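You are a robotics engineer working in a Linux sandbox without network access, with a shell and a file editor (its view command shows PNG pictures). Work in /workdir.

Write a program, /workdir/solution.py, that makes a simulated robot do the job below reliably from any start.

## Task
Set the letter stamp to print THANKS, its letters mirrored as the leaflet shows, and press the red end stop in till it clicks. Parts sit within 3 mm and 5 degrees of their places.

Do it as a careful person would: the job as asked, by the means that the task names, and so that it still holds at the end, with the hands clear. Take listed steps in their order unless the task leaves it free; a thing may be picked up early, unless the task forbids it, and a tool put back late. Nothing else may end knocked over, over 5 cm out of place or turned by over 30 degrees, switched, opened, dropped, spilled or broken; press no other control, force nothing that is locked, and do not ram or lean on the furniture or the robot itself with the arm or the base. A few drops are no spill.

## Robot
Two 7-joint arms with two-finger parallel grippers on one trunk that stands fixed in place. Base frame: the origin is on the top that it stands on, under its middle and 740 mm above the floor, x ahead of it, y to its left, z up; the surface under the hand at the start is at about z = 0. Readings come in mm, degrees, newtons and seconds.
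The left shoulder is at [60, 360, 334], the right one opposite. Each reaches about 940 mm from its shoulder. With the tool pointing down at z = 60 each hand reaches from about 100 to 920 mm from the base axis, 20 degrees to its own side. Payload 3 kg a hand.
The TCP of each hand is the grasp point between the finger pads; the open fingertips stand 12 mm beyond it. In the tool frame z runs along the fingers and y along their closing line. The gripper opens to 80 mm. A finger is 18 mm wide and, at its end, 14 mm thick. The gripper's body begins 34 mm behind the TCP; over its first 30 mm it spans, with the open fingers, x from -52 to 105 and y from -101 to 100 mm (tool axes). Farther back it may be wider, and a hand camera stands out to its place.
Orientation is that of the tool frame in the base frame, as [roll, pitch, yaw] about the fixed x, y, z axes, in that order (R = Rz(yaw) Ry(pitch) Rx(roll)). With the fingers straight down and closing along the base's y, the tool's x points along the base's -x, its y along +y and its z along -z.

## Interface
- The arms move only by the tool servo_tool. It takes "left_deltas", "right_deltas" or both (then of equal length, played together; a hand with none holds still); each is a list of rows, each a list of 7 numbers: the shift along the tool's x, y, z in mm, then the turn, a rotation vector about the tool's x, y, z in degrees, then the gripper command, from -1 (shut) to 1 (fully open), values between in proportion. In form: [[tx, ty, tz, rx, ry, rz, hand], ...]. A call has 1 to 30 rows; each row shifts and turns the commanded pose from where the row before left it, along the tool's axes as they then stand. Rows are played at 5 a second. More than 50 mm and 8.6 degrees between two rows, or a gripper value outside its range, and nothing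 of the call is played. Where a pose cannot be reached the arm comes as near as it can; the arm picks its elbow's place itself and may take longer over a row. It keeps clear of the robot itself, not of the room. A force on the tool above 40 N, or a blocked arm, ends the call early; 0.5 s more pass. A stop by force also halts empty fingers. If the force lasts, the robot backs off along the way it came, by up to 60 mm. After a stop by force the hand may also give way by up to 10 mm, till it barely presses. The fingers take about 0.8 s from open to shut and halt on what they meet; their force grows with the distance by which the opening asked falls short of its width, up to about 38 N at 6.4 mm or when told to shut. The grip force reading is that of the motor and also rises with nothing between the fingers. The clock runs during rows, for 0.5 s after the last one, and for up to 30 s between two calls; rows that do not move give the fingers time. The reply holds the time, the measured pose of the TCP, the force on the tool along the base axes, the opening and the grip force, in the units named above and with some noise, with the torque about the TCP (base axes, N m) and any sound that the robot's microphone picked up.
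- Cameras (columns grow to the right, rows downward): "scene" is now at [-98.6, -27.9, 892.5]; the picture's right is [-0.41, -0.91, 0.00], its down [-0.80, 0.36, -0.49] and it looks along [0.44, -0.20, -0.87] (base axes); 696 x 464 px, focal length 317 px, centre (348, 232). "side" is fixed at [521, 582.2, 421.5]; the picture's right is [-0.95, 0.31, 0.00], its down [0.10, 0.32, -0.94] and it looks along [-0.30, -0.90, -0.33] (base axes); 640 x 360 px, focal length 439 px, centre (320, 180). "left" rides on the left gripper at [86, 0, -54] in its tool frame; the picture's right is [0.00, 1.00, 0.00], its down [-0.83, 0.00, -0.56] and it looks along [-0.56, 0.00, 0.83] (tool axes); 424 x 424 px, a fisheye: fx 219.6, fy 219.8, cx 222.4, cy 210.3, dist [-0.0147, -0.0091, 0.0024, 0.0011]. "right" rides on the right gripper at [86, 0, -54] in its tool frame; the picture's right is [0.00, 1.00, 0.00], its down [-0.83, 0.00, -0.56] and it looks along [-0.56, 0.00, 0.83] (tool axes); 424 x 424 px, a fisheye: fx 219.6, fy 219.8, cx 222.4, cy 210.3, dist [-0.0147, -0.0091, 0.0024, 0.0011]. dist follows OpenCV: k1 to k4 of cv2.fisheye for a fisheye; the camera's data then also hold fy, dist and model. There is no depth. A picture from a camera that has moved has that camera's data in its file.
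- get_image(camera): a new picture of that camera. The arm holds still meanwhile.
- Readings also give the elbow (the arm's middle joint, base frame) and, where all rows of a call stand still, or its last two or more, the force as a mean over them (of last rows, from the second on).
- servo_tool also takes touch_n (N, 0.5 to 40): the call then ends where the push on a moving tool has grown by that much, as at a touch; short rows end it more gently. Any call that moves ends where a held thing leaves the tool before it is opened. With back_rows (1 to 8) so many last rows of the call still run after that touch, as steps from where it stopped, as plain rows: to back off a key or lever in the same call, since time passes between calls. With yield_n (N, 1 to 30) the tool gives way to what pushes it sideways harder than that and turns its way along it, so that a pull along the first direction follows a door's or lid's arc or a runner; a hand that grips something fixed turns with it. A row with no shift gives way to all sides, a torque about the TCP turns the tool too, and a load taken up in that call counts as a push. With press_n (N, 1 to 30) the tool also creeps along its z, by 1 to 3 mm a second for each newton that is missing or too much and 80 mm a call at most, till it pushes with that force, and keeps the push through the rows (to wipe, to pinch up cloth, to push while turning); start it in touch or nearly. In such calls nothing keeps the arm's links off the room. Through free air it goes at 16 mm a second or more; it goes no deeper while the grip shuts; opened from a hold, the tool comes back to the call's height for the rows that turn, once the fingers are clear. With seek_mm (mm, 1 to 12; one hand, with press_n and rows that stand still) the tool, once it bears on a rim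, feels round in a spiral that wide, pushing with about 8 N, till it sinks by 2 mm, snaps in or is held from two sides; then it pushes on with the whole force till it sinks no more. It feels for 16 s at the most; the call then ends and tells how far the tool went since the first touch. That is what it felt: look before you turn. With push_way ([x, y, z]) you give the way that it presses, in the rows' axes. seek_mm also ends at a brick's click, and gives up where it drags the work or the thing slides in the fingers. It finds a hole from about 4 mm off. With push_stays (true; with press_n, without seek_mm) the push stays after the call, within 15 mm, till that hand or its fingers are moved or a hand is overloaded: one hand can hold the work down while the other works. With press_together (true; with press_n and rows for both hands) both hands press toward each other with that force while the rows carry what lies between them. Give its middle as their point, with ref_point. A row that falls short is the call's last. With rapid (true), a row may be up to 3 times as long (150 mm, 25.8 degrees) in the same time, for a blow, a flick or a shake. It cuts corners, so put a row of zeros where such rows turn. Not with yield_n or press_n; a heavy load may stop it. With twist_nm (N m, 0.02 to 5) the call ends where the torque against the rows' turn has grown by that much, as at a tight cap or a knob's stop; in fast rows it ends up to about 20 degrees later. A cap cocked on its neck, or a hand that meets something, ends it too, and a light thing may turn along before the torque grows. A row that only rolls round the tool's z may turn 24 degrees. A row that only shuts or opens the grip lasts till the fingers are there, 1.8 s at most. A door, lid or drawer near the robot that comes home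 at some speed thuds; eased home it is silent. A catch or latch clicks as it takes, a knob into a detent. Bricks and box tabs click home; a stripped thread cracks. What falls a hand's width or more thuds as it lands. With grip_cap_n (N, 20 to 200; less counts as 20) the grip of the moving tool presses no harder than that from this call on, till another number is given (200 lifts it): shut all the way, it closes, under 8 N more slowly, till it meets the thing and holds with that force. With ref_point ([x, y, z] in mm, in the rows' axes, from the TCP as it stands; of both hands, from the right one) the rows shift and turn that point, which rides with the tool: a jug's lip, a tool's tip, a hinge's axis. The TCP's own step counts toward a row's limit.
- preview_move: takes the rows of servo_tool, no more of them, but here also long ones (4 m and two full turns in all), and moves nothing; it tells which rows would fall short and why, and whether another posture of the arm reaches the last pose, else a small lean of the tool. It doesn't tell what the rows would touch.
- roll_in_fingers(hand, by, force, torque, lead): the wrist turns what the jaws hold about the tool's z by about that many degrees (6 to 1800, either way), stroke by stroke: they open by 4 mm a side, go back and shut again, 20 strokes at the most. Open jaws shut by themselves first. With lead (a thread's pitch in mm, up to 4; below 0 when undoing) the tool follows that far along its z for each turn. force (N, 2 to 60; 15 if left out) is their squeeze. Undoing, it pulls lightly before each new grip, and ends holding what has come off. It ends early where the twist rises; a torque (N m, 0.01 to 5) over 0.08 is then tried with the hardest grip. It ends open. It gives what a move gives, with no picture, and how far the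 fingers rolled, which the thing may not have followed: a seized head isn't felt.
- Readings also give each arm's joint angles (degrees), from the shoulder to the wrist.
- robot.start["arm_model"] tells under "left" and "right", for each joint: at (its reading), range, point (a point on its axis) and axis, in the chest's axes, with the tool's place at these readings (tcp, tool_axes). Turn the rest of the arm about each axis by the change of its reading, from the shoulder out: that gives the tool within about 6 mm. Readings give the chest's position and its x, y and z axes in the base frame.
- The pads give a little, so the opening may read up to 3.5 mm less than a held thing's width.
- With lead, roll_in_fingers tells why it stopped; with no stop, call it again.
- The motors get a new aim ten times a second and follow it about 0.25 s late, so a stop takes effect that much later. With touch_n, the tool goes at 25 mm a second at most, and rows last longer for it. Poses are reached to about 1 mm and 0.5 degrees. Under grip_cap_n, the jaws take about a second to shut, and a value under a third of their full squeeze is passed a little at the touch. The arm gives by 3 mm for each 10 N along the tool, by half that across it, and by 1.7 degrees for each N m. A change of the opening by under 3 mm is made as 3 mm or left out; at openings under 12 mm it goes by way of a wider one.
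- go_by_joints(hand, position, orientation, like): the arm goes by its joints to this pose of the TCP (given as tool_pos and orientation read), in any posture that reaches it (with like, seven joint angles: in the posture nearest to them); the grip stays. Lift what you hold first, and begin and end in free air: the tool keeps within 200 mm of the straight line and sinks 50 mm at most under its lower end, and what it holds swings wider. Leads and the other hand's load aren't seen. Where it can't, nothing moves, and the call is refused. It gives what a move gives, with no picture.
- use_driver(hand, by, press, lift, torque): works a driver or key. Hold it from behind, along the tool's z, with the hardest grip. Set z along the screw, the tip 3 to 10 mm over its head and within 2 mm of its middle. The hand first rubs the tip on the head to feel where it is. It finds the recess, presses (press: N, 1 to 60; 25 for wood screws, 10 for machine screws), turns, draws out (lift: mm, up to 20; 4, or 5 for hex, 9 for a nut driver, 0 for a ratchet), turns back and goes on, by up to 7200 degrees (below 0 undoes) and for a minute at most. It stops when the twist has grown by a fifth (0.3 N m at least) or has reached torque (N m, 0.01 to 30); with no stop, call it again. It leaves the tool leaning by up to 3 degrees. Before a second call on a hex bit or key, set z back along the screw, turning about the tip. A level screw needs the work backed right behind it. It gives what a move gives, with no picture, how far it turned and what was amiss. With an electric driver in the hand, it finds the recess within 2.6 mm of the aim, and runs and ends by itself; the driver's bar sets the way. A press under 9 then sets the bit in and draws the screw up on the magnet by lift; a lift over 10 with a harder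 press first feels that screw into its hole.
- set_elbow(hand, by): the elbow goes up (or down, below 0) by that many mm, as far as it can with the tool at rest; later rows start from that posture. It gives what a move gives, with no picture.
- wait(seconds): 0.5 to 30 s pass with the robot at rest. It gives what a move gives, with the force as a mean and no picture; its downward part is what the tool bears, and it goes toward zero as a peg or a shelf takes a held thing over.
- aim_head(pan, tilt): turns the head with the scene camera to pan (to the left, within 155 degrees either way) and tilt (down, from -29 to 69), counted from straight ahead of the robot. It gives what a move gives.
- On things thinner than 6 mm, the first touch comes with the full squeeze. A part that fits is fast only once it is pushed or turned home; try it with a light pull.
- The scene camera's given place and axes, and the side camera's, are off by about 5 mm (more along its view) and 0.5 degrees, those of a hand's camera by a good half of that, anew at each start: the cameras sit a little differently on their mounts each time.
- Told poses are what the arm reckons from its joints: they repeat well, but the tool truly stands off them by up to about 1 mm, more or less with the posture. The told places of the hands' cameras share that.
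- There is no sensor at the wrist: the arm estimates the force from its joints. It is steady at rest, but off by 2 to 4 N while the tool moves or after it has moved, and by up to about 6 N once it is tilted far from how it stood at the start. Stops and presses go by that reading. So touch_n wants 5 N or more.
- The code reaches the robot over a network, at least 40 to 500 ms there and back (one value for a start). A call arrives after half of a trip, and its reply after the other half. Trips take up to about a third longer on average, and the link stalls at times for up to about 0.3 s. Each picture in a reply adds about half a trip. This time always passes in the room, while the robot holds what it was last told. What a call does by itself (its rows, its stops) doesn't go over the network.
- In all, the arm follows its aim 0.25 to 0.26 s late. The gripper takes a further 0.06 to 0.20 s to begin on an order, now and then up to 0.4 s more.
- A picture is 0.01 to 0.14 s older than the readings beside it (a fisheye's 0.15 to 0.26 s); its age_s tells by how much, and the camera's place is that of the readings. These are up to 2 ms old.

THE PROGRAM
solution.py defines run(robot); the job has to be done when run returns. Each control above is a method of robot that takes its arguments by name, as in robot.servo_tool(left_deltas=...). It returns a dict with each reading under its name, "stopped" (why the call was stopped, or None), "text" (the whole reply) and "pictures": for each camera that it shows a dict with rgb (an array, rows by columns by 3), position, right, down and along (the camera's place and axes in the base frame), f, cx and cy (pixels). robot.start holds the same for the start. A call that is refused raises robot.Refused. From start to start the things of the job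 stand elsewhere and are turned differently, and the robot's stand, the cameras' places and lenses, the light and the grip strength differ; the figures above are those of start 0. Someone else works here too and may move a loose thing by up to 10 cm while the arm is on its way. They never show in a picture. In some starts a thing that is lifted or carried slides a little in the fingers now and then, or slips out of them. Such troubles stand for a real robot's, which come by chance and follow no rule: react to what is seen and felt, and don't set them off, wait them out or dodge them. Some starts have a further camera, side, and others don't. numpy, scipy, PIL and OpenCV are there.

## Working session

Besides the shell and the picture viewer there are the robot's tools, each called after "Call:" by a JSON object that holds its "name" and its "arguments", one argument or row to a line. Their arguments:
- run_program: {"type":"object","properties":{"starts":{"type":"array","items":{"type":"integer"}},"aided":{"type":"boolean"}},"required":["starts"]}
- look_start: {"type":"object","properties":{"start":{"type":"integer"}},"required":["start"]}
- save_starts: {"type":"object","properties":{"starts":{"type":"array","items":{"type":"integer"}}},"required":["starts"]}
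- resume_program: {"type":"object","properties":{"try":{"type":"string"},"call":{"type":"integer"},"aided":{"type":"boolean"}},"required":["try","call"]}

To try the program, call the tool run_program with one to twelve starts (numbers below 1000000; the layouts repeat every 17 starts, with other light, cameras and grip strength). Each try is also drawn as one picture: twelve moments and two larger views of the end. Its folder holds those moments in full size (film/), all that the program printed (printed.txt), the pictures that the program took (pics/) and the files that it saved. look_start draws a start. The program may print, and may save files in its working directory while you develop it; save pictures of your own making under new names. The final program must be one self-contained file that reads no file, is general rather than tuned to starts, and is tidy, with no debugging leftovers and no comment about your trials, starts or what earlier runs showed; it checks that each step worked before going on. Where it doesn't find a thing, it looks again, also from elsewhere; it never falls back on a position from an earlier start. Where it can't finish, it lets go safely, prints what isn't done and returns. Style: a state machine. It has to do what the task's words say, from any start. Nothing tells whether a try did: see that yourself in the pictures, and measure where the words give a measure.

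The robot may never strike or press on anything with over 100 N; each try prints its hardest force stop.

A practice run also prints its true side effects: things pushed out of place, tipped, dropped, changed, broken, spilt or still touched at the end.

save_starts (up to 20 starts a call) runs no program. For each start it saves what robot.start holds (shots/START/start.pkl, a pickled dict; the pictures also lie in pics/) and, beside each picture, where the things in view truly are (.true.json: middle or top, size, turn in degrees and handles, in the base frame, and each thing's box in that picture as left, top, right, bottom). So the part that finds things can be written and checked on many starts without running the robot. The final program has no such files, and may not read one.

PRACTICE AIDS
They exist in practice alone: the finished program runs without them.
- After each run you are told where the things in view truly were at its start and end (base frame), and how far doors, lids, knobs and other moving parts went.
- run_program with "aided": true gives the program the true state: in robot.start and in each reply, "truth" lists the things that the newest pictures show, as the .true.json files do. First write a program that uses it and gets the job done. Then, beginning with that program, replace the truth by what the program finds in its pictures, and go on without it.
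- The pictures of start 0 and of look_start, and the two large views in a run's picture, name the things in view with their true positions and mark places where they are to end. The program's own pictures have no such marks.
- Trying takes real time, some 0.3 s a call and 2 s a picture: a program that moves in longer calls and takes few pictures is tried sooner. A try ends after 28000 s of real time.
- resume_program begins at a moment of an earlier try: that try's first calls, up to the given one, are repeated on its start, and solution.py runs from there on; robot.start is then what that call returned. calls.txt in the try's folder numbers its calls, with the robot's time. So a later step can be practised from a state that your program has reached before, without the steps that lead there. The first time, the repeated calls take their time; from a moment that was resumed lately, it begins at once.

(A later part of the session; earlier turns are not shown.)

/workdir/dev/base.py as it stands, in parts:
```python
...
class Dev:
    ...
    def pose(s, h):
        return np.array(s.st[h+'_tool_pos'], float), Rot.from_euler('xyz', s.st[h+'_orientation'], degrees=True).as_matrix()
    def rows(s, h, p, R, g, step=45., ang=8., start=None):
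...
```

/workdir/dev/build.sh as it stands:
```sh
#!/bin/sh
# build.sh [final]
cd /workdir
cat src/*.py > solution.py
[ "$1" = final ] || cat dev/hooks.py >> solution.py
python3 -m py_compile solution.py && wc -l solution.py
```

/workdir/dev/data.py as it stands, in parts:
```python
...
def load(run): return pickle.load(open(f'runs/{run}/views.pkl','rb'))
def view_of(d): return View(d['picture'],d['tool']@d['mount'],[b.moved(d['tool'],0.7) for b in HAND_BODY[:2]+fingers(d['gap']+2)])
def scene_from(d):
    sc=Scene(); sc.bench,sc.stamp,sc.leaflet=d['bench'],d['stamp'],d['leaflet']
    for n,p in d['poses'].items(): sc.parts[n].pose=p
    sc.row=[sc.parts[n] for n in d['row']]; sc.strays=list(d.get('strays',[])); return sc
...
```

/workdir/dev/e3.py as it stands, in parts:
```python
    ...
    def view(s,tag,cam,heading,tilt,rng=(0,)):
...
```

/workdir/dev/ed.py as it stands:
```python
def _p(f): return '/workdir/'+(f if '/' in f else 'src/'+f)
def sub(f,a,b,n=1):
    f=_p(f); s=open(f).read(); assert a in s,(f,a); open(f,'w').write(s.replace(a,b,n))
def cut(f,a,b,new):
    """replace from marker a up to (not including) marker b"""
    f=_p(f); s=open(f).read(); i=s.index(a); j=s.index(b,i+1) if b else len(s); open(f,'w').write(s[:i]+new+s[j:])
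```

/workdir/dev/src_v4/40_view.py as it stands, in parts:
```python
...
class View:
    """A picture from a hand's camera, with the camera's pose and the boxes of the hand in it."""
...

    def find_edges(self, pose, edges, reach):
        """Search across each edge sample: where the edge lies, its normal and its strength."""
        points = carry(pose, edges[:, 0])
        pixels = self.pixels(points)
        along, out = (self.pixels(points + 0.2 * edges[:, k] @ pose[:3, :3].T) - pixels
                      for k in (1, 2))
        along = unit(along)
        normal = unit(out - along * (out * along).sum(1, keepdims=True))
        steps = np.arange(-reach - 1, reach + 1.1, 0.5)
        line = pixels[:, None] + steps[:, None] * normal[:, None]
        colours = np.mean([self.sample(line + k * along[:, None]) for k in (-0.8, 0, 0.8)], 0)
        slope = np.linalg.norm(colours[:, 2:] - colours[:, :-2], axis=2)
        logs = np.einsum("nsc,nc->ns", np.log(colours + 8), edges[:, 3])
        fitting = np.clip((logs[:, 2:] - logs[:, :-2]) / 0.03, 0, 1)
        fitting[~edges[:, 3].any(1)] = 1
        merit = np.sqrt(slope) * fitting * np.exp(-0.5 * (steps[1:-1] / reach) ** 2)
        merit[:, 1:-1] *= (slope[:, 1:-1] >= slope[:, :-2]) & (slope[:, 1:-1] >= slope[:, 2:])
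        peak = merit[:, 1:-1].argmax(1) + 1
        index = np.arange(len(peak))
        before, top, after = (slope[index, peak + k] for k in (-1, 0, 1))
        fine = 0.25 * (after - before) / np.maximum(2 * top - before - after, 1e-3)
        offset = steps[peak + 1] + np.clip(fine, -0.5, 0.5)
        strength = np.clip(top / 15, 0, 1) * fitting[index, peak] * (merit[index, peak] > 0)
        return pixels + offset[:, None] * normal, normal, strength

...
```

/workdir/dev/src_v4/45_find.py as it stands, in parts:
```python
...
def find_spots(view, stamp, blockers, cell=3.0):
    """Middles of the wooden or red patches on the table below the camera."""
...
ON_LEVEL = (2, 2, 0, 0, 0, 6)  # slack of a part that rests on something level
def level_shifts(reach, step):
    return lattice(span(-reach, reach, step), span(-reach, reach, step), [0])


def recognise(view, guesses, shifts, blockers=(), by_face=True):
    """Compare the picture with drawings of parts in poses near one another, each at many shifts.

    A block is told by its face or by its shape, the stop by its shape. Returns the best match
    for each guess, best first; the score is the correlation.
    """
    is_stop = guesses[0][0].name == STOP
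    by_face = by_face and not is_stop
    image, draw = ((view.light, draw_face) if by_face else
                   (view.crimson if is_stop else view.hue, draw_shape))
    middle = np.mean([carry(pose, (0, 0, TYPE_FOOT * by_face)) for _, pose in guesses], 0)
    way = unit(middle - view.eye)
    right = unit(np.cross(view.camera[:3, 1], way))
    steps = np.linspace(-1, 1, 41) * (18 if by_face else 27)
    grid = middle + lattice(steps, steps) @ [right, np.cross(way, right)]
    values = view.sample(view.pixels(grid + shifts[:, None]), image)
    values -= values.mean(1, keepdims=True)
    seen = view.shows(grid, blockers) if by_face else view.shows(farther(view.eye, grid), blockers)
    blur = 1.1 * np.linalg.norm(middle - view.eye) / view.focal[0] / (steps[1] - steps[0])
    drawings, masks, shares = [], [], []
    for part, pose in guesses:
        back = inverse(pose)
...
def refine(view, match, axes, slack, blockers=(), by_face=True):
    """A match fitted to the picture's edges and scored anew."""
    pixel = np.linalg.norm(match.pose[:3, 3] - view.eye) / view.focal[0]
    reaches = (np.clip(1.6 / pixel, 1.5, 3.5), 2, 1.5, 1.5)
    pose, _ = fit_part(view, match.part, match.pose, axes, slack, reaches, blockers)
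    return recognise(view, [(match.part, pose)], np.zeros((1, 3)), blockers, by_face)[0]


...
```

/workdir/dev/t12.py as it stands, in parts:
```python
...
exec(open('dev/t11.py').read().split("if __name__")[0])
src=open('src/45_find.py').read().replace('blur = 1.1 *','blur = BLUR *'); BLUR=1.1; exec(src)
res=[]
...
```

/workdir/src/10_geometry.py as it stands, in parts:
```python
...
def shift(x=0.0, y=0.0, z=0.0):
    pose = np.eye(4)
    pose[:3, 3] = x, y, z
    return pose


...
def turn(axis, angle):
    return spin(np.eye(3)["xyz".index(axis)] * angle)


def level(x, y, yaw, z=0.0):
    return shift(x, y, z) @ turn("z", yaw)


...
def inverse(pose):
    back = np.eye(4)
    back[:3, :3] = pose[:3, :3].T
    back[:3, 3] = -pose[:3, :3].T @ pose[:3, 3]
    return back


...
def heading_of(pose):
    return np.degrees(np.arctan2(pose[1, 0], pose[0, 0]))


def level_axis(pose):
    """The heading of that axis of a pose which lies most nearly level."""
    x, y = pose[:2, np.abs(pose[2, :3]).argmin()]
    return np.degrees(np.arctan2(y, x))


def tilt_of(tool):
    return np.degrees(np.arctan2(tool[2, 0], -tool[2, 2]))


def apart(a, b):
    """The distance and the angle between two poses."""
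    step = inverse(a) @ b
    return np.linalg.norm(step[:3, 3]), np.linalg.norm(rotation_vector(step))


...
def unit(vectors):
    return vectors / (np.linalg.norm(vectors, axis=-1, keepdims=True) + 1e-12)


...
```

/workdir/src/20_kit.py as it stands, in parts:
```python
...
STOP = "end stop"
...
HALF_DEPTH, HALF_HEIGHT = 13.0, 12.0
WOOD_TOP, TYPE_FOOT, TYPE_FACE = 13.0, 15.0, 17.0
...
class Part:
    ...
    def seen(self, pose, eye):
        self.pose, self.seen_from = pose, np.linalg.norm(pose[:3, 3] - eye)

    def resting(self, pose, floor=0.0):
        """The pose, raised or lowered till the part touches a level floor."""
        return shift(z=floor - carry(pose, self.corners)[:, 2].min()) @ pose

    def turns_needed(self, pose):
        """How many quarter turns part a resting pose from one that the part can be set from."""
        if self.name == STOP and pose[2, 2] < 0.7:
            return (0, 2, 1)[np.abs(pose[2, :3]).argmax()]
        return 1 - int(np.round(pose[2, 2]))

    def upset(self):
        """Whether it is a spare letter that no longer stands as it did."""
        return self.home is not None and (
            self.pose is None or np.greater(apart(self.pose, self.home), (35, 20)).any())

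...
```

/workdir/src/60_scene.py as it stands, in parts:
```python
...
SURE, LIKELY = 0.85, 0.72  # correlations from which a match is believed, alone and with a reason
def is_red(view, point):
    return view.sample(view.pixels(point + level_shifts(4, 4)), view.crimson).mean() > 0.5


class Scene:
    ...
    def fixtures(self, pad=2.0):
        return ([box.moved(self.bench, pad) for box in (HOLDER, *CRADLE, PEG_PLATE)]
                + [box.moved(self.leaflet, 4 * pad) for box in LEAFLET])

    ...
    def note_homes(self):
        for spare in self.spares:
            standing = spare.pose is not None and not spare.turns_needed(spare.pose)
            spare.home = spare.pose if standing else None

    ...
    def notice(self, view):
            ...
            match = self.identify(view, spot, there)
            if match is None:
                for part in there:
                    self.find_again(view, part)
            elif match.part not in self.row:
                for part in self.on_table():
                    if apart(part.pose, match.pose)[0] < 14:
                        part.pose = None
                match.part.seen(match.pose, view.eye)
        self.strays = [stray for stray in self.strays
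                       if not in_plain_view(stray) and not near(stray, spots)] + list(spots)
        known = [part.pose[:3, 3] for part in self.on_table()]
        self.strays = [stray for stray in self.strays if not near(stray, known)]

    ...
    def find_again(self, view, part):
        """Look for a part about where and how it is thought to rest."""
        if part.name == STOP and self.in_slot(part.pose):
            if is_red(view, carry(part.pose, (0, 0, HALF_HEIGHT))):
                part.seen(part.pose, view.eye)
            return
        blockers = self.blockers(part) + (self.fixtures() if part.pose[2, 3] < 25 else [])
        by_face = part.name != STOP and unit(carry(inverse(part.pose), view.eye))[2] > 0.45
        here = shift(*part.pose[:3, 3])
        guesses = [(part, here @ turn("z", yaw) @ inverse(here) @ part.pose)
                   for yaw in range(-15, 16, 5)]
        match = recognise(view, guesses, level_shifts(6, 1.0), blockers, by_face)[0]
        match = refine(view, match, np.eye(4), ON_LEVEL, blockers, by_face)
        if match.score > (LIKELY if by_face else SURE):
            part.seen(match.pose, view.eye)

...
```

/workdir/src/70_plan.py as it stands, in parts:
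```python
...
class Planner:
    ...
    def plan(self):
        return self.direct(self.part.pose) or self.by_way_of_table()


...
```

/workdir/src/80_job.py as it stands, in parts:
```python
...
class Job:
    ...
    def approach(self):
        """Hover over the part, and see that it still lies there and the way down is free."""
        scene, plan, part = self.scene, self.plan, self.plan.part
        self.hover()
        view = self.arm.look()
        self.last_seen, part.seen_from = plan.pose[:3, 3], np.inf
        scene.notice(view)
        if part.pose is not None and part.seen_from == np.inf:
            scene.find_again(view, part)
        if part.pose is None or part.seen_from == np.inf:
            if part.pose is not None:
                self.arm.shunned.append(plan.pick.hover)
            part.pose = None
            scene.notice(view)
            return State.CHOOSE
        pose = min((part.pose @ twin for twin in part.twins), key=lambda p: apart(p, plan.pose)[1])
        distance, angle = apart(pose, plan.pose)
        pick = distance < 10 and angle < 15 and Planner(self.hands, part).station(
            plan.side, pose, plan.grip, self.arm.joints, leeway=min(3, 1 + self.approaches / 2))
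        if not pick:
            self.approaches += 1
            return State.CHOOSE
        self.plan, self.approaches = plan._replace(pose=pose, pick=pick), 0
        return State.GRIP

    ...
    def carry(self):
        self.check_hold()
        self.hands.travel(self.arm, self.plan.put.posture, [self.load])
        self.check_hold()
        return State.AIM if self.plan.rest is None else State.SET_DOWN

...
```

```bash
cd /workdir && python3 - <<'E'
exec(open('/workdir/dev/ed.py').read())
sub('40_view.py','''    def find_edges(self''','''    def evened(self, point):
        """The picture's brightness, with shadows toned down but not the print near a point."""
        size = min(int(10 * self.focal[0] / np.linalg.norm(point - self.eye)) | 1, 31)
        around = cv2.morphologyEx(self.light, cv2.MORPH_CLOSE,
                                  cv2.getStructuringElement(cv2.MORPH_ELLIPSE, (size, size)))
        return self.light * (128 / (around + 5)) ** 0.7

    def find_edges(self''')
sub('45_find.py','''    image, draw = ((view.light, draw_face) if by_face else
                   (view.crimson if is_stop else view.hue, draw_shape))
    middle = np.mean([carry(pose, (0, 0, TYPE_FOOT * by_face)) for _, pose in guesses], 0)
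''','''    middle = np.mean([carry(pose, (0, 0, TYPE_FOOT * by_face)) for _, pose in guesses], 0)
    image, draw = ((view.evened(middle), draw_face) if by_face else
                   (view.crimson if is_stop else view.hue, draw_shape))
''')
E
cat > dev/t35.py <<'E'
exec(open('dev/data.py').read())
ims=[]
for run in ('011_start316','011_start314','011_start315','011_start200'):
    V=load(run)
    for i,d in enumerate(V):
        if d['state']!='approach' or d['part']==STOP: continue
        sc=scene_from(d); part=sc.parts[d['part']]
        if part.pose is None or part.pose[2,2]>0.9: continue
        v=view_of(d); bl=sc.fixtures(); here=shift(*part.pose[:3,3]); out=[]
        el=unit(v.eye-part.pose[:3,3])[2]; fz=unit(carry(inverse(part.pose),v.eye))[2]
        for by_face in (True,False):
          for rolls in ((0,),(0,90,180,270)):
            if by_face and fz<0.45: out.append('-'); continue
            g=[(part,part.resting(here@turn('z',yaw)@inverse(here)@part.pose@turn('z',r))) for yaw in range(-15,16,5) for r in rolls]
            m=recognise(v,g,level_shifts(6,1.0),bl,by_face)[0]; m=refine(v,m,np.eye(4),ON_LEVEL,bl,by_face)
            out.append(f'{m.score:.2f}({np.linalg.norm((m.pose-part.pose)[:2,3]):.1f},{(level_axis(m.pose)-level_axis(part.pose)+45)%90-45:.0f})')
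        print(run[4:],i,part.name,f't{tilt_of(d["tool"]):.0f} el{el:.2f} fz{fz:.2f}',*out)
E
python3 dev/t35.py
```

```text
start316 11 T t-0 el0.89 fz-0.46 - - 0.92(0.5,0) 0.92(0.6,0)
start316 14 T t0 el0.89 fz0.45 - - 0.89(0.5,0) 0.91(0.6,0)
start316 16 T t-32 el0.71 fz0.71 0.38(2.7,-7) 0.98(0.7,-3) 0.88(0.6,-2) 0.91(0.7,-2)
start316 18 T t-32 el0.39 fz0.92 0.47(4.6,7) 0.95(1.3,0) 0.79(2.6,0) 0.83(2.1,0)
start316 20 T t0 el0.89 fz0.45 - - 0.90(1.3,1) 0.93(1.4,1)
start316 22 T t-32 el0.71 fz0.70 0.25(0.8,-4) 0.95(0.4,-2) 0.88(0.4,-2) 0.92(0.4,-2)
start316 24 T t48 el1.00 fz-0.06 - - 0.92(0.7,1) 0.92(0.7,1)
start316 29 T t10 el0.92 fz0.38 - - 0.90(0.6,0) 0.90(0.6,1)
start316 32 T t-0 el0.89 fz-0.46 - - 0.92(2.1,-0) 0.91(2.1,-0)
start316 34 T t48 el1.00 fz-0.05 - - 0.94(1.5,1) 0.94(1.5,1)
start316 44 A t10 el0.93 fz0.38 - - 0.89(2.4,1) 0.89(2.4,1)
start316 46 A t-32 el0.71 fz0.70 0.40(6.8,-0) 0.96(2.4,0) 0.87(2.2,-0) 0.90(2.4,0)
start316 48 A t-32 el0.39 fz0.92 0.48(2.5,7) 0.94(0.6,0) 0.79(1.0,-1) 0.85(0.6,-0)
start316 50 A t0 el0.89 fz0.45 - - 0.88(0.8,-0) 0.91(1.4,-1)
start316 52 A t-32 el0.71 fz0.71 0.37(2.0,0) 0.95(1.4,0) 0.86(0.9,1) 0.89(1.3,0)
start316 54 A t-32 el0.39 fz0.92 0.49(5.9,17) 0.94(1.1,1) 0.67(6.2,2) 0.83(1.1,1)
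start316 56 A t0 el0.89 fz0.45 0.79(3.0,16) 0.89(1.0,0) 0.81(3.8,0) 0.83(3.6,-0)
start316 57 A t0 el0.89 fz0.45 - - 0.90(2.1,-2) 0.90(2.1,-2)
start316 60 A t-32 el0.71 fz0.71 0.53(4.9,11) 0.96(0.5,0) 0.88(0.4,-0) 0.90(0.5,0)
start316 62 A t48 el1.00 fz-0.06 - - 0.88(1.6,-0) 0.88(1.6,-0)
start316 65 A t0 el0.89 fz0.45 0.66(0.9,-1) 0.90(0.7,-0) 0.88(1.0,-1) 0.86(2.9,2)
start316 66 A t0 el0.89 fz0.45 0.60(6.1,1) 0.93(0.8,0) 0.90(0.5,-0) 0.90(0.5,-0)
start316 68 A t48 el1.00 fz-0.05 - - 0.88(1.5,1) 0.88(1.5,1)
start316 72 A t53 el1.00 fz-0.01 - - 0.92(0.5,1) 0.92(0.5,1)
start316 74 A t0 el0.97 fz0.00 - - 0.91(0.4,-0) 0.91(0.4,-0)
start316 76 A t48 el1.00 fz-0.06 - - 0.89(0.7,0) 0.89(0.7,0)
start316 89 K t-32 el0.71 fz0.71 0.94(1.2,1) 0.94(1.3,0) 0.90(1.2,1) 0.90(1.2,1)
start315 18 N t30 el0.98 fz-0.21 - - 0.92(1.5,-2) 0.91(2.4,-1)
start315 20 N t-32 el0.70 fz0.72 0.96(1.1,0) 0.96(1.1,0) 0.88(1.1,0) 0.88(1.1,0)
```

```bash
cd /workdir && python3 - <<'E'
exec(open('/workdir/dev/ed.py').read())
cut('60_scene.py','''        guesses = [(part, here @ turn("z", yaw) @ inverse(here) @ part.pose)''','''            part.seen(match.pose, view.eye)

    def find_in_slot''','''        poses = [part.pose]
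        if part.has_fallen(part.pose):
            poses = [part.resting(part.pose @ turn("z", roll)) for roll in range(0, 360, 90)]
        guesses = [(part, here @ turn("z", yaw) @ inverse(here) @ pose)
                   for pose in poses for yaw in range(-15, 16, 5)]
        match = recognise(view, guesses, level_shifts(6, 1.0), blockers, by_face)[0]
        match = refine(view, match, np.eye(4), ON_LEVEL, blockers, by_face)
        if match.score > (SURE if part.name == STOP else LIKELY):
''')
sub('20_kit.py','''    def upset(self):''','''    def has_fallen(self, pose):
        return self.name != STOP and pose[2, 2] < 0.7

    def likenesses(self, pose):
        """The poses that the part may be gripped by as well as by this one."""
        if not self.has_fallen(pose):
            return [pose @ twin for twin in self.twins]
        step = 90 if abs(self.width - 2 * HALF_DEPTH) <= 4 else 180
        return [self.resting(pose @ turn("z", roll)) for roll in range(0, 360, step)]

    def upset(self):''')
sub('80_job.py','pose = min((part.pose @ twin for twin in part.twins), key=lambda p: apart(p, plan.pose)[1])','pose = min(part.likenesses(part.pose), key=lambda pose: apart(pose, plan.pose)[1])')
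sub('60_scene.py','spare.pose is not None and not spare.turns_needed(spare.pose)','spare.pose is not None and not spare.has_fallen(spare.pose)')
E
cat dev/t26.py; cat > dev/t36.py <<'E'
exec(open('dev/data.py').read())
# upright scores on every spot of every stored table view, old and new image
import collections
new=View.evened; rows=[]
for run in sys.argv[1:]:
    V=load(run)
    for i,d in enumerate(V):
        if d['state'] not in('survey','search','set_down') : continue
        sc=scene_from(d); v=view_of(d); fx=sc.fixtures()
        for spot in find_spots(v,sc.bench,fx):
            if is_red(v,spot): continue
            r=[]
            for f in (lambda s,p:s.light,new):
                View.evened=f
                g=[(p,level(*spot[:2],y,12)) for p in sc.parts.values() if p.name!=STOP for y in range(0,360//len(p.twins),10)]
                M=recognise(v,g,level_shifts(9,1.5),fx)
                b=max((refine(v,m,np.eye(4),ON_LEVEL,fx) for m in M[:4] if m.score>=M[0].score-.1),key=lambda m:m.score)
                riv=max(m.score for m in M if m.part is not b.part)
                r.append((b.part.name,round(b.score,2),round(riv,2),b.score>min(SURE,max(LIKELY,riv+.12)),round(heading_of(b.pose))))
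            rows.append(r)
            if r[0][3]!=r[1][3] or (r[0][3] and (r[0][0]!=r[1][0] or abs((r[0][4]-r[1][4]+180)%360-180)>8 and r[0][0] not in 'HN')): print(run,i,spot[:2],r)
a=np.array([[x[1] for x in r] for r in rows]); ok=np.array([[x[3] for x in r] for r in rows])
print(len(rows),ok.sum(0),'accepted',np.percentile(a[ok.all(1)],[0,5,50],axis=0).T,'rejected',np.percentile(a[~ok.any(1)],[50,95,100],axis=0).T)
E
(python3 dev/t36.py 011_start316 011_start314 011_start315 > /tmp/a.txt & python3 dev/t36.py 011_start200 011_start207 011_start300 011_start301 011_start307 010_start210 > /tmp/b.txt; wait); cat /tmp/a.txt /tmp/b.txt
```

```text
exec(open('dev/data.py').read())
# fallen recognition on true fallen blocks, and false alarms on upright ones
for run,name,P,idx in (('010_start200','H',(396,-301,12),(10,14,22)),('010_start210','A',(308,-432,12),(13,14,16,30,32))):
    V=load(run)
    for i in idx:
        d=V[i]; v=view_of(d); sc=scene_from(d); fx=sc.fixtures()
        spots=find_spots(v,sc.bench,fx); spot=min(spots,key=lambda s:np.linalg.norm(s-P))
        m=find_fallen(v,sc.parts[name],spot,fx)
        print(run[-3:],i,m.pose[:3,3],m.pose[2,:3].round(),f'{np.degrees(np.arctan2(m.pose[1,2],m.pose[0,2])):.0f} {m.score:.2f}')
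fa=[];st=[]
for k in range(201,210):
    V=load(f'010_start{k}')
    for i,d in enumerate(V):
        if d['state'] not in ('approach','search'): continue
        v=view_of(d); sc=scene_from(d); fx=sc.fixtures()
        for spot in find_spots(v,sc.bench,fx):
            if unit(v.eye-spot)[2]>0.85 and np.linalg.norm(v.eye-spot)<265:
                if is_red(v,spot): st.append(round(find_fallen(v,sc.parts[STOP],spot,fx).score,2))
                else: fa.append((round(find_fallen(v,sc.parts['H'],spot,fx).score,2),k,i))
print(len(fa),sorted(fa)[::-1][:10]); print(sorted(st))
011_start316 19 [ 344.78 -691.38] [('T', 0.64, 0.47, False, 30), ('T', 0.73, 0.51, True, 40)]
011_start315 3 [335.35  43.99] [('E', 0.82, 0.74, False, -96), ('E', 0.91, 0.71, True, -96)]
137 [97 99] accepted [[0.82 0.88 0.95]
 [0.86 0.92 0.96]] rejected [[0.57 0.67 0.82]
 [0.56 0.69 0.82]]
011_start207 2 [ 142.9  -247.18] [('S', 0.86, 0.81, True, -45), ('S', 0.83, 0.77, False, -46)]
011_start301 4 [ 471.79 -232.87] [('S', 0.86, 0.77, True, -53), ('S', 0.84, 0.72, False, -53)]
010_start210 3 [ 432.1  -256.22] [('S', 0.7, 0.66, False, -110), ('S', 0.84, 0.68, True, -110)]
010_start210 3 [462.1  121.78] [('T', 0.82, 0.74, False, -112), ('T', 0.91, 0.77, True, -112)]
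010_start210 14 [ 436.09 -106.3 ] [('N', 0.85, 0.82, True, 78), ('N', 0.84, 0.8, False, 78)]
010_start210 20 [337.21  41.76] [('E', 0.79, 0.72, False, -102), ('E', 0.84, 0.71, True, -102)]
010_start210 23 [ 361.58 -112.56] [('T', 0.65, 0.61, False, -175), ('T', 0.74, 0.59, True, -174)]
010_start210 49 [ 431.69 -256.47] [('S', 0.81, 0.7, False, -113), ('S', 0.88, 0.66, True, -112)]
010_start210 50 [ 431.91 -255.42] [('S', 0.9, 0.6, True, 72), ('S', 0.93, 0.65, True, -109)]
010_start210 53 [336.97  42.66] [('E', 0.83, 0.75, False, -101), ('E', 0.88, 0.69, True, -101)]
010_start210 74 [361.01 -99.84] [('T', 0.66, 0.58, False, -175), ('T', 0.74, 0.57, True, -175)]
010_start210 88 [335.69  42.59] [('E', 0.82, 0.66, True, -93), ('E', 0.84, 0.71, True, -106)]
010_start210 101 [ 434.   -257.29] [('S', 0.8, 0.71, False, -109), ('S', 0.9, 0.7, True, -108)]
010_start210 105 [336.29  41.46] [('E', 0.81, 0.73, False, -97), ('E', 0.86, 0.71, True, -100)]
010_start210 108 [ 364.11 -215.12] [('E', 0.81, 0.66, True, -179), ('E', 0.79, 0.69, False, -179)]
010_start210 118 [ 434.38 -257.17] [('S', 0.81, 0.72, False, -111), ('S', 0.89, 0.69, True, -110)]
010_start210 125 [ 429.71 -259.42] [('S', 0.88, 0.66, True, 71), ('S', 0.89, 0.67, True, -108)]
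010_start210 134 [ 438.65 -103.43] [('N', 0.87, 0.82, True, 80), ('N', 0.84, 0.79, False, 80)]
010_start210 139 [335.52  41.46] [('E', 0.76, 0.64, True, -101), ('E', 0.77, 0.68, False, -101)]
010_start210 142 [360.91 -91.55] [('T', 0.73, 0.6, True, -176), ('T', 0.74, 0.65, False, -177)]
010_start210 142 [ 363.91 -220.55] [('E', 0.81, 0.56, True, 179), ('T', 0.73, 0.56, True, 15)]
010_start210 157 [336.16  41.36] [('E', 0.78, 0.73, False, -96), ('E', 0.82, 0.7, True, -99)]
010_start210 161 [ 430.85 -257.25] [('S', 0.82, 0.7, False, -109), ('S', 0.92, 0.69, True, -109)]
010_start210 174 [336.05  40.96] [('E', 0.76, 0.68, False, -101), ('E', 0.82, 0.66, True, -101)]
010_start210 191 [336.29  40.59] [('E', 0.81, 0.68, True, -96), ('E', 0.85, 0.67, True, -106)]
010_start210 203 [ 434.07 -256.69] [('S', 0.82, 0.7, False, -110), ('S', 0.91, 0.65, True, -110)]
010_start210 207 [336.09  40.91] [('E', 0.79, 0.67, False, -94), ('E', 0.79, 0.65, True, -99)]
010_start210 218 [ 436.34 -105.95] [('N', 0.86, 0.83, True, 81), ('N', 0.85, 0.85, False, 81)]
010_start210 219 [ 431.87 -256.54] [('S', 0.79, 0.7, False, -111), ('S', 0.89, 0.67, True, -111)]
010_start210 236 [ 434.16 -257.21] [('S', 0.8, 0.73, False, -113), ('S', 0.89, 0.71, True, -112)]
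010_start210 240 [336.69  42.2 ] [('E', 0.77, 0.68, False, -98), ('E', 0.84, 0.66, True, -108)]
010_start210 243 [ 429.44 -259.82] [('S', 0.86, 0.67, True, -107), ('S', 0.88, 0.66, True, 69)]
010_start210 254 [ 431.67 -256.74] [('S', 0.81, 0.73, False, -112), ('S', 0.89, 0.69, True, -112)]
010_start210 255 [ 430.92 -256.73] [('S', 0.85, 0.59, True, 71), ('S', 0.91, 0.64, True, -109)]
010_start210 269 [ 305.78 -432.82] [('T', 0.72, 0.55, True, -149), ('T', 0.64, 0.6, False, -149)]
010_start210 271 [ 434.16 -256.89] [('S', 0.82, 0.73, False, -111), ('S', 0.88, 0.69, True, -111)]
1100 [830 841] accepted [[0.74 0.87 0.95]
 [0.73 0.88 0.96]] rejected [[0.59 0.78 0.84]
 [0.62 0.78 0.85]]
```

```bash
cd /workdir && dev/build.sh && awk 'length>100{print FILENAME": "FNR}' src/*.py
```

```text
2080 solution.py
```

Call:
{"name": "run_program", "arguments": {
  "starts": [319,333,327,324,322,316]
}}

```text
start 319: the program ran to its end; ended at 500 s after 288 calls; force stops 0; side effects: none; picture: runs/016_start319/film.png
truly, at the start (base frame, mm): letter t block middle [440.0, -48.0, 15.0], turned 56.0 degrees; letter h block middle [184.0, -437.0, 15.0], turned 91.0 degrees; letter a block middle [351.0, -539.0, 15.0], turned -140.0 degrees; letter n block middle [246.0, -329.0, 15.0], turned -103.0 degrees; letter k block middle [160.0, -234.0, 15.0], turned -74.0 degrees; letter s block middle [222.0, -210.0, 15.0], turned -50.0 degrees; end stop middle [399.0, -217.0, 8.0], turned 2.0 degrees; letter r block middle [265.0, -477.0, 15.0], turned -86.0 degrees; stamp holder middle [325.0, -272.0, 41.0], turned -90.0 degrees; stamp leaflet middle [596.0, -148.0, 133.0], turned -83.0 degrees; letter e block middle [335.0, -62.0, 15.0], turned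 -96.0 degrees; gold diamond middle [410.0, 113.0, 13.0], turned -96.0 degrees; beige diamond middle [335.0, 113.0, 8.0], turned -83.0 degrees
truly, at the end (base frame, mm): letter t block middle [326.0, -339.0, 79.0], turned -90.0 degrees; letter h block middle [326.0, -317.0, 79.0], turned 90.0 degrees; letter a block middle [326.0, -292.0, 79.0], turned -90.0 degrees; letter n block middle [325.0, -267.0, 79.0], turned -90.0 degrees; letter k block middle [325.0, -243.0, 79.0], turned -90.0 degrees; letter s block middle [325.0, -223.0, 79.0], turned -90.0 degrees; end stop middle [325.0, -203.0, 71.0], turned 89.0 degrees
The letter T is in the slot.
GRIP: the fingers missed the letter H
The letter H is in the slot.
The letter A is in the slot.
The letter N is in the slot.
The letter K is in the slot.
The letter S is in the slot.
The end stop is in the slot.
Done: the stamp is set to THANKS and its end stop has clicked.

start 333: the program ran to its end; ended at 453 s after 261 calls; force stops 0; side effects: none; picture: runs/016_start333/film.png
truly, at the start (base frame, mm): letter t block middle [161.0, -576.0, 15.0], turned -126.0 degrees; letter h block middle [444.0, -475.0, 15.0], turned -37.0 degrees; letter a block middle [418.0, -612.0, 15.0], turned 117.0 degrees; letter n block middle [355.0, -218.0, 15.0], turned -58.0 degrees; letter k block middle [439.0, -364.0, 15.0], turned 73.0 degrees; letter s block middle [219.0, -476.0, 15.0], turned 47.0 degrees; end stop middle [217.0, -340.0, 8.0], turned 40.0 degrees; gold diamond middle [410.0, -87.0, 13.0], turned -96.0 degrees; gold diamond middle [410.0, -2.0, 13.0], turned -111.0 degrees; sample mosaic middle [567.0, 148.0, 68.0], turned -90.0 degrees; gold diamond middle [335.0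, -2.0, 13.0], turned -101.0 degrees; beige diamond middle [335.0, -87.0, 8.0], turned -83.0 degrees; black diamond middle [260.0, -87.0, 17.0], turned -88.0 degrees; letter r block middle [265.0, -677.0, 15.0], turned -86.0 degrees; black diamond middle [260.0, -2.0, 17.0], turned -97.0 degrees; letter e block middle [335.0, -262.0, 15.0], turned -96.0 degrees
truly, at the end (base frame, mm): letter t block middle [326.0, -539.0, 79.0], turned -90.0 degrees; letter h block middle [326.0, -517.0, 79.0], turned -90.0 degrees; letter a block middle [326.0, -492.0, 79.0], turned -90.0 degrees; letter n block middle [325.0, -467.0, 79.0], turned -90.0 degrees; letter k block middle [325.0, -443.0, 79.0], turned -90.0 degrees; letter s block middle [325.0, -423.0, 79.0], turned -90.0 degrees; end stop middle [325.0, -403.0, 71.0], turned 90.0 degrees
The letter T is in the slot.
The letter H is in the slot.
The letter A is in the slot.
The letter N is in the slot.
The letter K is in the slot.
The letter S is in the slot.
The end stop is in the slot.
Done: the stamp is set to THANKS and its end stop has clicked.

start 327: the program ran to its end; ended at 501 s after 295 calls; force stops 0; side effects: none; picture: runs/016_start327/film.png
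truly, at the start (base frame, mm): letter t block middle [100.0, -160.0, 15.0], turned 4.0 degrees; letter h block middle [427.0, -250.0, 15.0], turned 84.0 degrees; letter a block middle [424.0, -175.0, 15.0], turned 135.0 degrees; letter n block middle [331.0, 0.0, 15.0], turned -7.0 degrees; letter k block middle [159.0, -221.0, 15.0], turned -93.0 degrees; letter s block middle [305.0, -112.0, 15.0], turned 167.0 degrees; end stop middle [422.0, -301.0, 8.0], turned 148.0 degrees; stamp leaflet middle [603.0, -246.0, 133.0], turned -86.0 degrees; stamp holder middle [325.0, -272.0, 41.0], turned -90.0 degrees; gold diamond middle [410.0, 113.0, 13.0], turned -96.0 degrees; letter e block middle [335.0, -62.0, 15.0], turned -96.0 degrees; letter r block middle [265.0, -477.0, 15.0], turned -86.0 degrees; beige diamond middle [335.0, 113.0, 8.0], turned -83.0 degrees; gold diamond middle [410.0, 198.0, 13.0], turned -111.0 degrees
truly, at the end (base frame, mm): letter t block middle [325.0, -339.0, 79.0], turned -90.0 degrees; letter h block middle [325.0, -317.0, 79.0], turned 90.0 degrees; letter a block middle [325.0, -292.0, 79.0], turned -90.0 degrees; letter n block middle [325.0, -267.0, 79.0], turned -90.0 degrees; letter k block middle [326.0, -243.0, 79.0], turned -90.0 degrees; letter s block middle [325.0, -223.0, 79.0], turned -90.0 degrees; end stop middle [325.0, -203.0, 71.0], turned 91.0 degrees
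The letter T is in the slot.
The letter H is in the slot.
The letter A is in the slot.
The letter N is in the slot.
GRIP: the fingers missed the letter K
The letter K is in the slot.
The letter S is in the slot.
The end stop is in the slot.
Done: the stamp is set to THANKS and its end stop has clicked.

start 324: the program ran to its end; ended at 461 s after 257 calls; force stops 0; side effects: none; picture: runs/016_start324/film.png
truly, at the start (base frame, mm): letter t block middle [228.0, -47.0, 15.0], turned -57.0 degrees; letter h block middle [364.0, -178.0, 15.0], turned 53.0 degrees; letter a block middle [393.0, -290.0, 15.0], turned 151.0 degrees; letter n block middle [151.0, -219.0, 15.0], turned 151.0 degrees; letter k block middle [288.0, -384.0, 15.0], turned 23.0 degrees; letter s block middle [129.0, -26.0, 15.0], turned 39.0 degrees; end stop middle [128.0, -147.0, 8.0], turned -29.0 degrees; stamp leaflet middle [537.0, -108.0, 133.0], turned -91.0 degrees; letter r block middle [215.0, -427.0, 15.0], turned -86.0 degrees; letter e block middle [285.0, -12.0, 15.0], turned -96.0 degrees; stamp holder middle [275.0, -222.0, 41.0], turned -90.0 degrees
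truly, at the end (base frame, mm): letter t block middle [275.0, -289.0, 79.0], turned -90.0 degrees; letter h block middle [274.0, -267.0, 79.0], turned 90.0 degrees; letter a block middle [275.0, -242.0, 79.0], turned -90.0 degrees; letter n block middle [274.0, -216.0, 79.0], turned -90.0 degrees; letter k block middle [274.0, -193.0, 79.0], turned -90.0 degrees; letter s block middle [274.0, -172.0, 79.0], turned -90.0 degrees; end stop middle [275.0, -153.0, 71.0], turned 90.0 degrees
The letter T is in the slot.
The letter H is in the slot.
The letter A is in the slot.
The letter N is in the slot.
The letter K is in the slot.
The letter S is in the slot.
The end stop is in the slot.
Done: the stamp is set to THANKS and its end stop has clicked.

start 322: the program ran to its end; ended at 414 s after 276 calls; force stops 0; side effects: none; picture: runs/016_start322/film.png
truly, at the start (base frame, mm): letter t block middle [146.0, -217.0, 15.0], turned 107.0 degrees; letter h block middle [389.0, -178.0, 15.0], turned -129.0 degrees; letter a block middle [445.0, -121.0, 15.0], turned 102.0 degrees; letter n block middle [111.0, -16.0, 15.0], turned -156.0 degrees; letter k block middle [395.0, -226.0, 15.0], turned -73.0 degrees; letter s block middle [397.0, -79.0, 15.0], turned -165.0 degrees; end stop middle [235.0, 76.0, 8.0], turned -165.0 degrees; stamp leaflet middle [615.0, -173.0, 133.0], turned -91.0 degrees; letter r block middle [265.0, -377.0, 15.0], turned -86.0 degrees; stamp holder middle [325.0, -172.0, 41.0], turned -90.0 degrees
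truly, at the end (base frame, mm): letter t block middle [326.0, -239.0, 79.0], turned -90.0 degrees; letter h block middle [326.0, -217.0, 79.0], turned -90.0 degrees; letter a block middle [326.0, -192.0, 79.0], turned -90.0 degrees; letter n block middle [326.0, -167.0, 79.0], turned -90.0 degrees; letter k block middle [326.0, -143.0, 79.0], turned -90.0 degrees; letter s block middle [326.0, -123.0, 79.0], turned -90.0 degrees; end stop middle [325.0, -103.0, 71.0], turned 91.0 degrees
The letter T is in the slot.
The letter H is in the slot.
The letter A is in the slot.
GRIP: the fingers missed the letter N
The letter N is in the slot.
The letter K is in the slot.
The letter S is in the slot.
The end stop is in the slot.
Done: the stamp is set to THANKS and its end stop has clicked.

start 316: the program ran to its end; ended at 498 s after 271 calls; force stops 0; side effects: none; picture: runs/016_start316/film.png
truly, at the start (base frame, mm): letter t block middle [161.0, -576.0, 15.0], turned -126.0 degrees; letter h block middle [444.0, -475.0, 15.0], turned -37.0 degrees; letter a block middle [418.0, -612.0, 15.0], turned 117.0 degrees; letter n block middle [355.0, -218.0, 15.0], turned -58.0 degrees; letter k block middle [439.0, -364.0, 15.0], turned 73.0 degrees; letter s block middle [219.0, -476.0, 15.0], turned 47.0 degrees; end stop middle [217.0, -340.0, 8.0], turned 40.0 degrees; gold diamond middle [410.0, -87.0, 13.0], turned -96.0 degrees; gold diamond middle [410.0, -2.0, 13.0], turned -111.0 degrees; sample mosaic middle [567.0, 148.0, 68.0], turned -90.0 degrees; beige diamond middle [335.0, -87.0, 8.0], turned -83.0 degrees; gold diamond middle [335.0, -2.0, 13.0], turned -101.0 degrees; letter r block middle [265.0, -677.0,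 15.0], turned -86.0 degrees; letter e block middle [335.0, -262.0, 15.0], turned -96.0 degrees; black diamond middle [260.0, -87.0, 17.0], turned -88.0 degrees; stamp leaflet middle [607.0, -441.0, 133.0], turned -93.0 degrees
truly, at the end (base frame, mm): letter t block middle [326.0, -539.0, 79.0], turned -90.0 degrees; letter h block middle [326.0, -517.0, 79.0], turned -90.0 degrees; letter a block middle [326.0, -492.0, 79.0], turned -90.0 degrees; letter n block middle [325.0, -466.0, 79.0], turned -90.0 degrees; letter k block middle [325.0, -443.0, 79.0], turned -90.0 degrees; letter s block middle [326.0, -422.0, 79.0], turned -90.0 degrees; end stop middle [326.0, -403.0, 71.0], turned 90.0 degrees
The letter T is in the slot.
The letter H is in the slot.
The letter A is in the slot.
The letter N is in the slot.
The letter K is in the slot.
The letter S is in the slot.
The end stop is in the slot.
Done: the stamp is set to THANKS and its end stop has clicked.
```

```bash
cd /workdir && for r in runs/016_*; do echo $r $(grep -c REFUSED $r/trace.txt) refused; grep -E "STOP|heard" $r/trace.txt | sed 's/q\[.*\]  *\(STOP\|heard\)/\1/' | cut -c1-200 | sed 's/  */ /g'; done | head -70; python3 -c "
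import json
d=json.load(open('shots/0/pics/000_scene.true.json')); print(list(d)); print([t for t in d['things'] if 'holder' in t['name'] or ' t ' in t['name']])"
```

```text
runs/016_start316 0 refused
 #265 t487 r [ 326. -389.7 100.3] rel[-82.4 0.5 100.3] h-90 t72 gap0.0 F[-0.1 1.9 19.9] heard: snap['heard'] 
runs/016_start319 0 refused
 #261 t458 l [ 325.9 -196.8 92.3] rel[-75.1 0.6 92.3] h-91 t80 gap25.4 F[-3.3 -0.8 0.7] STOP stopped in row 6 (left hand): the force on the tool changed by as much as was asked; the commanded 
 #262 t461 l [ 325. -195.9 85.9] rel[-76. -0.3 85.9] h-90 t80 gap25.4 F[-0.5 1.1 3.5] STOP stopped in row 5 (left hand): it sank and bears again, or is held from two sides; the commanded pos
 #281 t490 l [ 324.8 -199.8 100.3] rel[-72.6 0.2 100.3] h90 t-0 gap0.0 F[-4. 8.5 21.4] heard: snap['heard'] 
runs/016_start322 0 refused
 #248 t372 r [325.3 -95.3 92.5] rel[-77.9 0. 92.5] h-90 t72 gap25.3 F[ 0.6 -1.9 2.6] STOP stopped in row 7 (right hand): the force on the tool changed by as much as was asked; the commanded po
 #249 t375 r [325.2 -95.3 87.2] rel[-77.9 -0.1 87.2] h-90 t72 gap25.3 F[ 2. -0.9 0.7] STOP stopped in row 5 (right hand): it sank and bears again, or is held from two sides; the commanded pose 
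 #270 t404 l [ 326.3 -100.4 100.2] rel[-73.2 0.7 100.2] h90 t-0 gap0.0 F[-5.1 9.8 26.7] heard: snap['heard'] 
runs/016_start324 0 refused
 #67 t116 l [195.5 -81.6 25.5] rel[-139.3 -79.7 25.5] h150 t0 gap22.8 F[1.8 0.9 0.1] STOP stopped in row 10 (left hand): the force on the tool changed by as much as was asked; the commanded pose
 #231 t413 l [ 274.9 -146.2 93.5] rel[-75.7 -0.2 93.5] h-91 t80 gap25.3 F[ 0.7 -0.7 -1.2] STOP stopped in row 5 (left hand): the force on the tool changed by as much as was asked; the commanded 
 #232 t417 l [ 274.6 -144.2 85.3] rel[-77.7 -0.4 85.3] h-91 t80 gap25.3 F[0.9 0.1 1.2] STOP stopped in row 5 (left hand): it sank and bears again, or is held from two sides; the commanded pose i
 #251 t450 l [ 275. -149.3 99.8] rel[-72.2 0.1 99.8] h90 t-0 gap0.0 F[ 0.3 6.2 21.6] heard: snap['heard'] 
runs/016_start327 1 refused
 #267 t450 l [ 325.1 -197. 93.6] rel[-75.9 0.5 93.6] h-90 t79 gap25.2 F[1.2 0.4 2.7] STOP stopped in row 5 (left hand): the force on the tool changed by as much as was asked; the commanded pos
 #268 t454 l [ 325.5 -196.2 85.8] rel[-76.7 0.9 85.8] h-90 t79 gap25.2 F[2. 0.2 3.2] STOP stopped in row 5 (left hand): it sank and bears again, or is held from two sides; the commanded pose i
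 #288 t487 l [ 325.6 -200.7 99.6] rel[-72.6 0.5 99.6] h90 t-0 gap0.0 F[-3. 9. 25.3] heard: snap['heard'] 
runs/016_start333 2 refused
 #239 t416 r [ 324.8 -397.4 93.4] rel[-74.7 -0.3 93.4] h-87 t80 gap25.4 F[0.3 1.2 1.2] STOP stopped in row 3 (right hand): the force on the tool changed by as much as was asked; the commanded po
 #240 t421 r [ 324.5 -395.3 85.5] rel[-76.8 -0.6 85.5] h-90 t80 gap25.4 F[0.3 0.2 2.9] STOP stopped in row 5 (right hand): it sank and bears again, or is held from two sides; the commanded pose 
 #255 t443 r [ 325.7 -390.2 99.6] rel[-82.3 0.8 99.6] h-91 t73 gap0.0 F[ 1.3 1.1 16. ] heard: snap['heard'] 
['time_s', 'things']
[{'name': 'letter t block', 'centre': [189.0, -255.0, 15.0], 'size': [20.0, 26.0, 29.0], 'yaw': -29.0, 'tilt': 0, 'foot_top_z': [0.0, 29.0], 'box': [375, 266, 385, 277]}, {'name': 'stamp holder', 'centre': [325.0, -172.0, 41.0], 'size': [169.0, 41.0, 69.0], 'yaw': -90.0, 'tilt': 0, 'foot_top_z': [6.0, 75.0], 'box': [305, 219, 364, 254]}]
```

View /workdir/runs/016_start319/film.png

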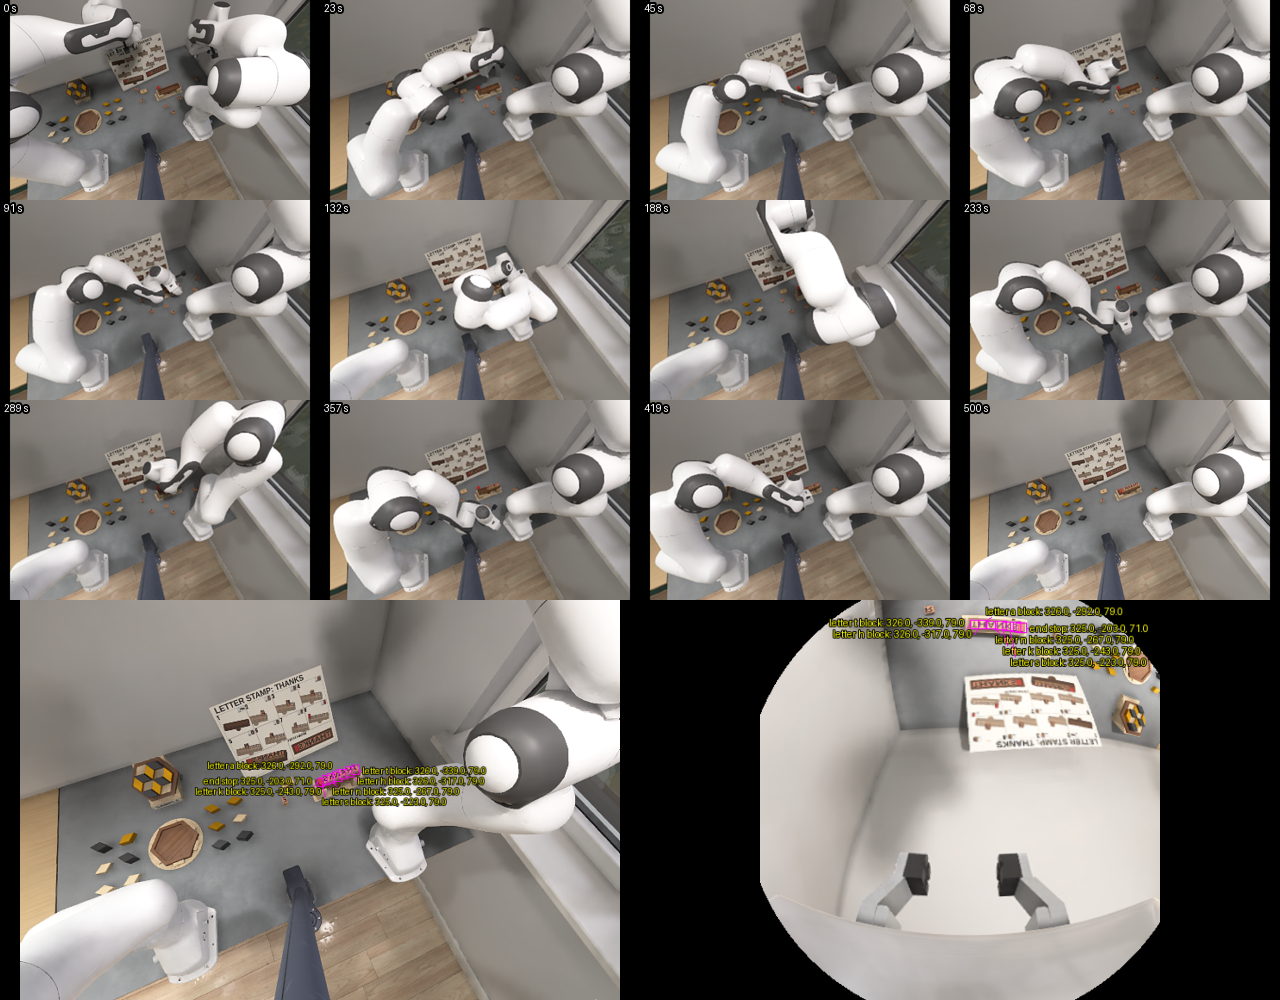

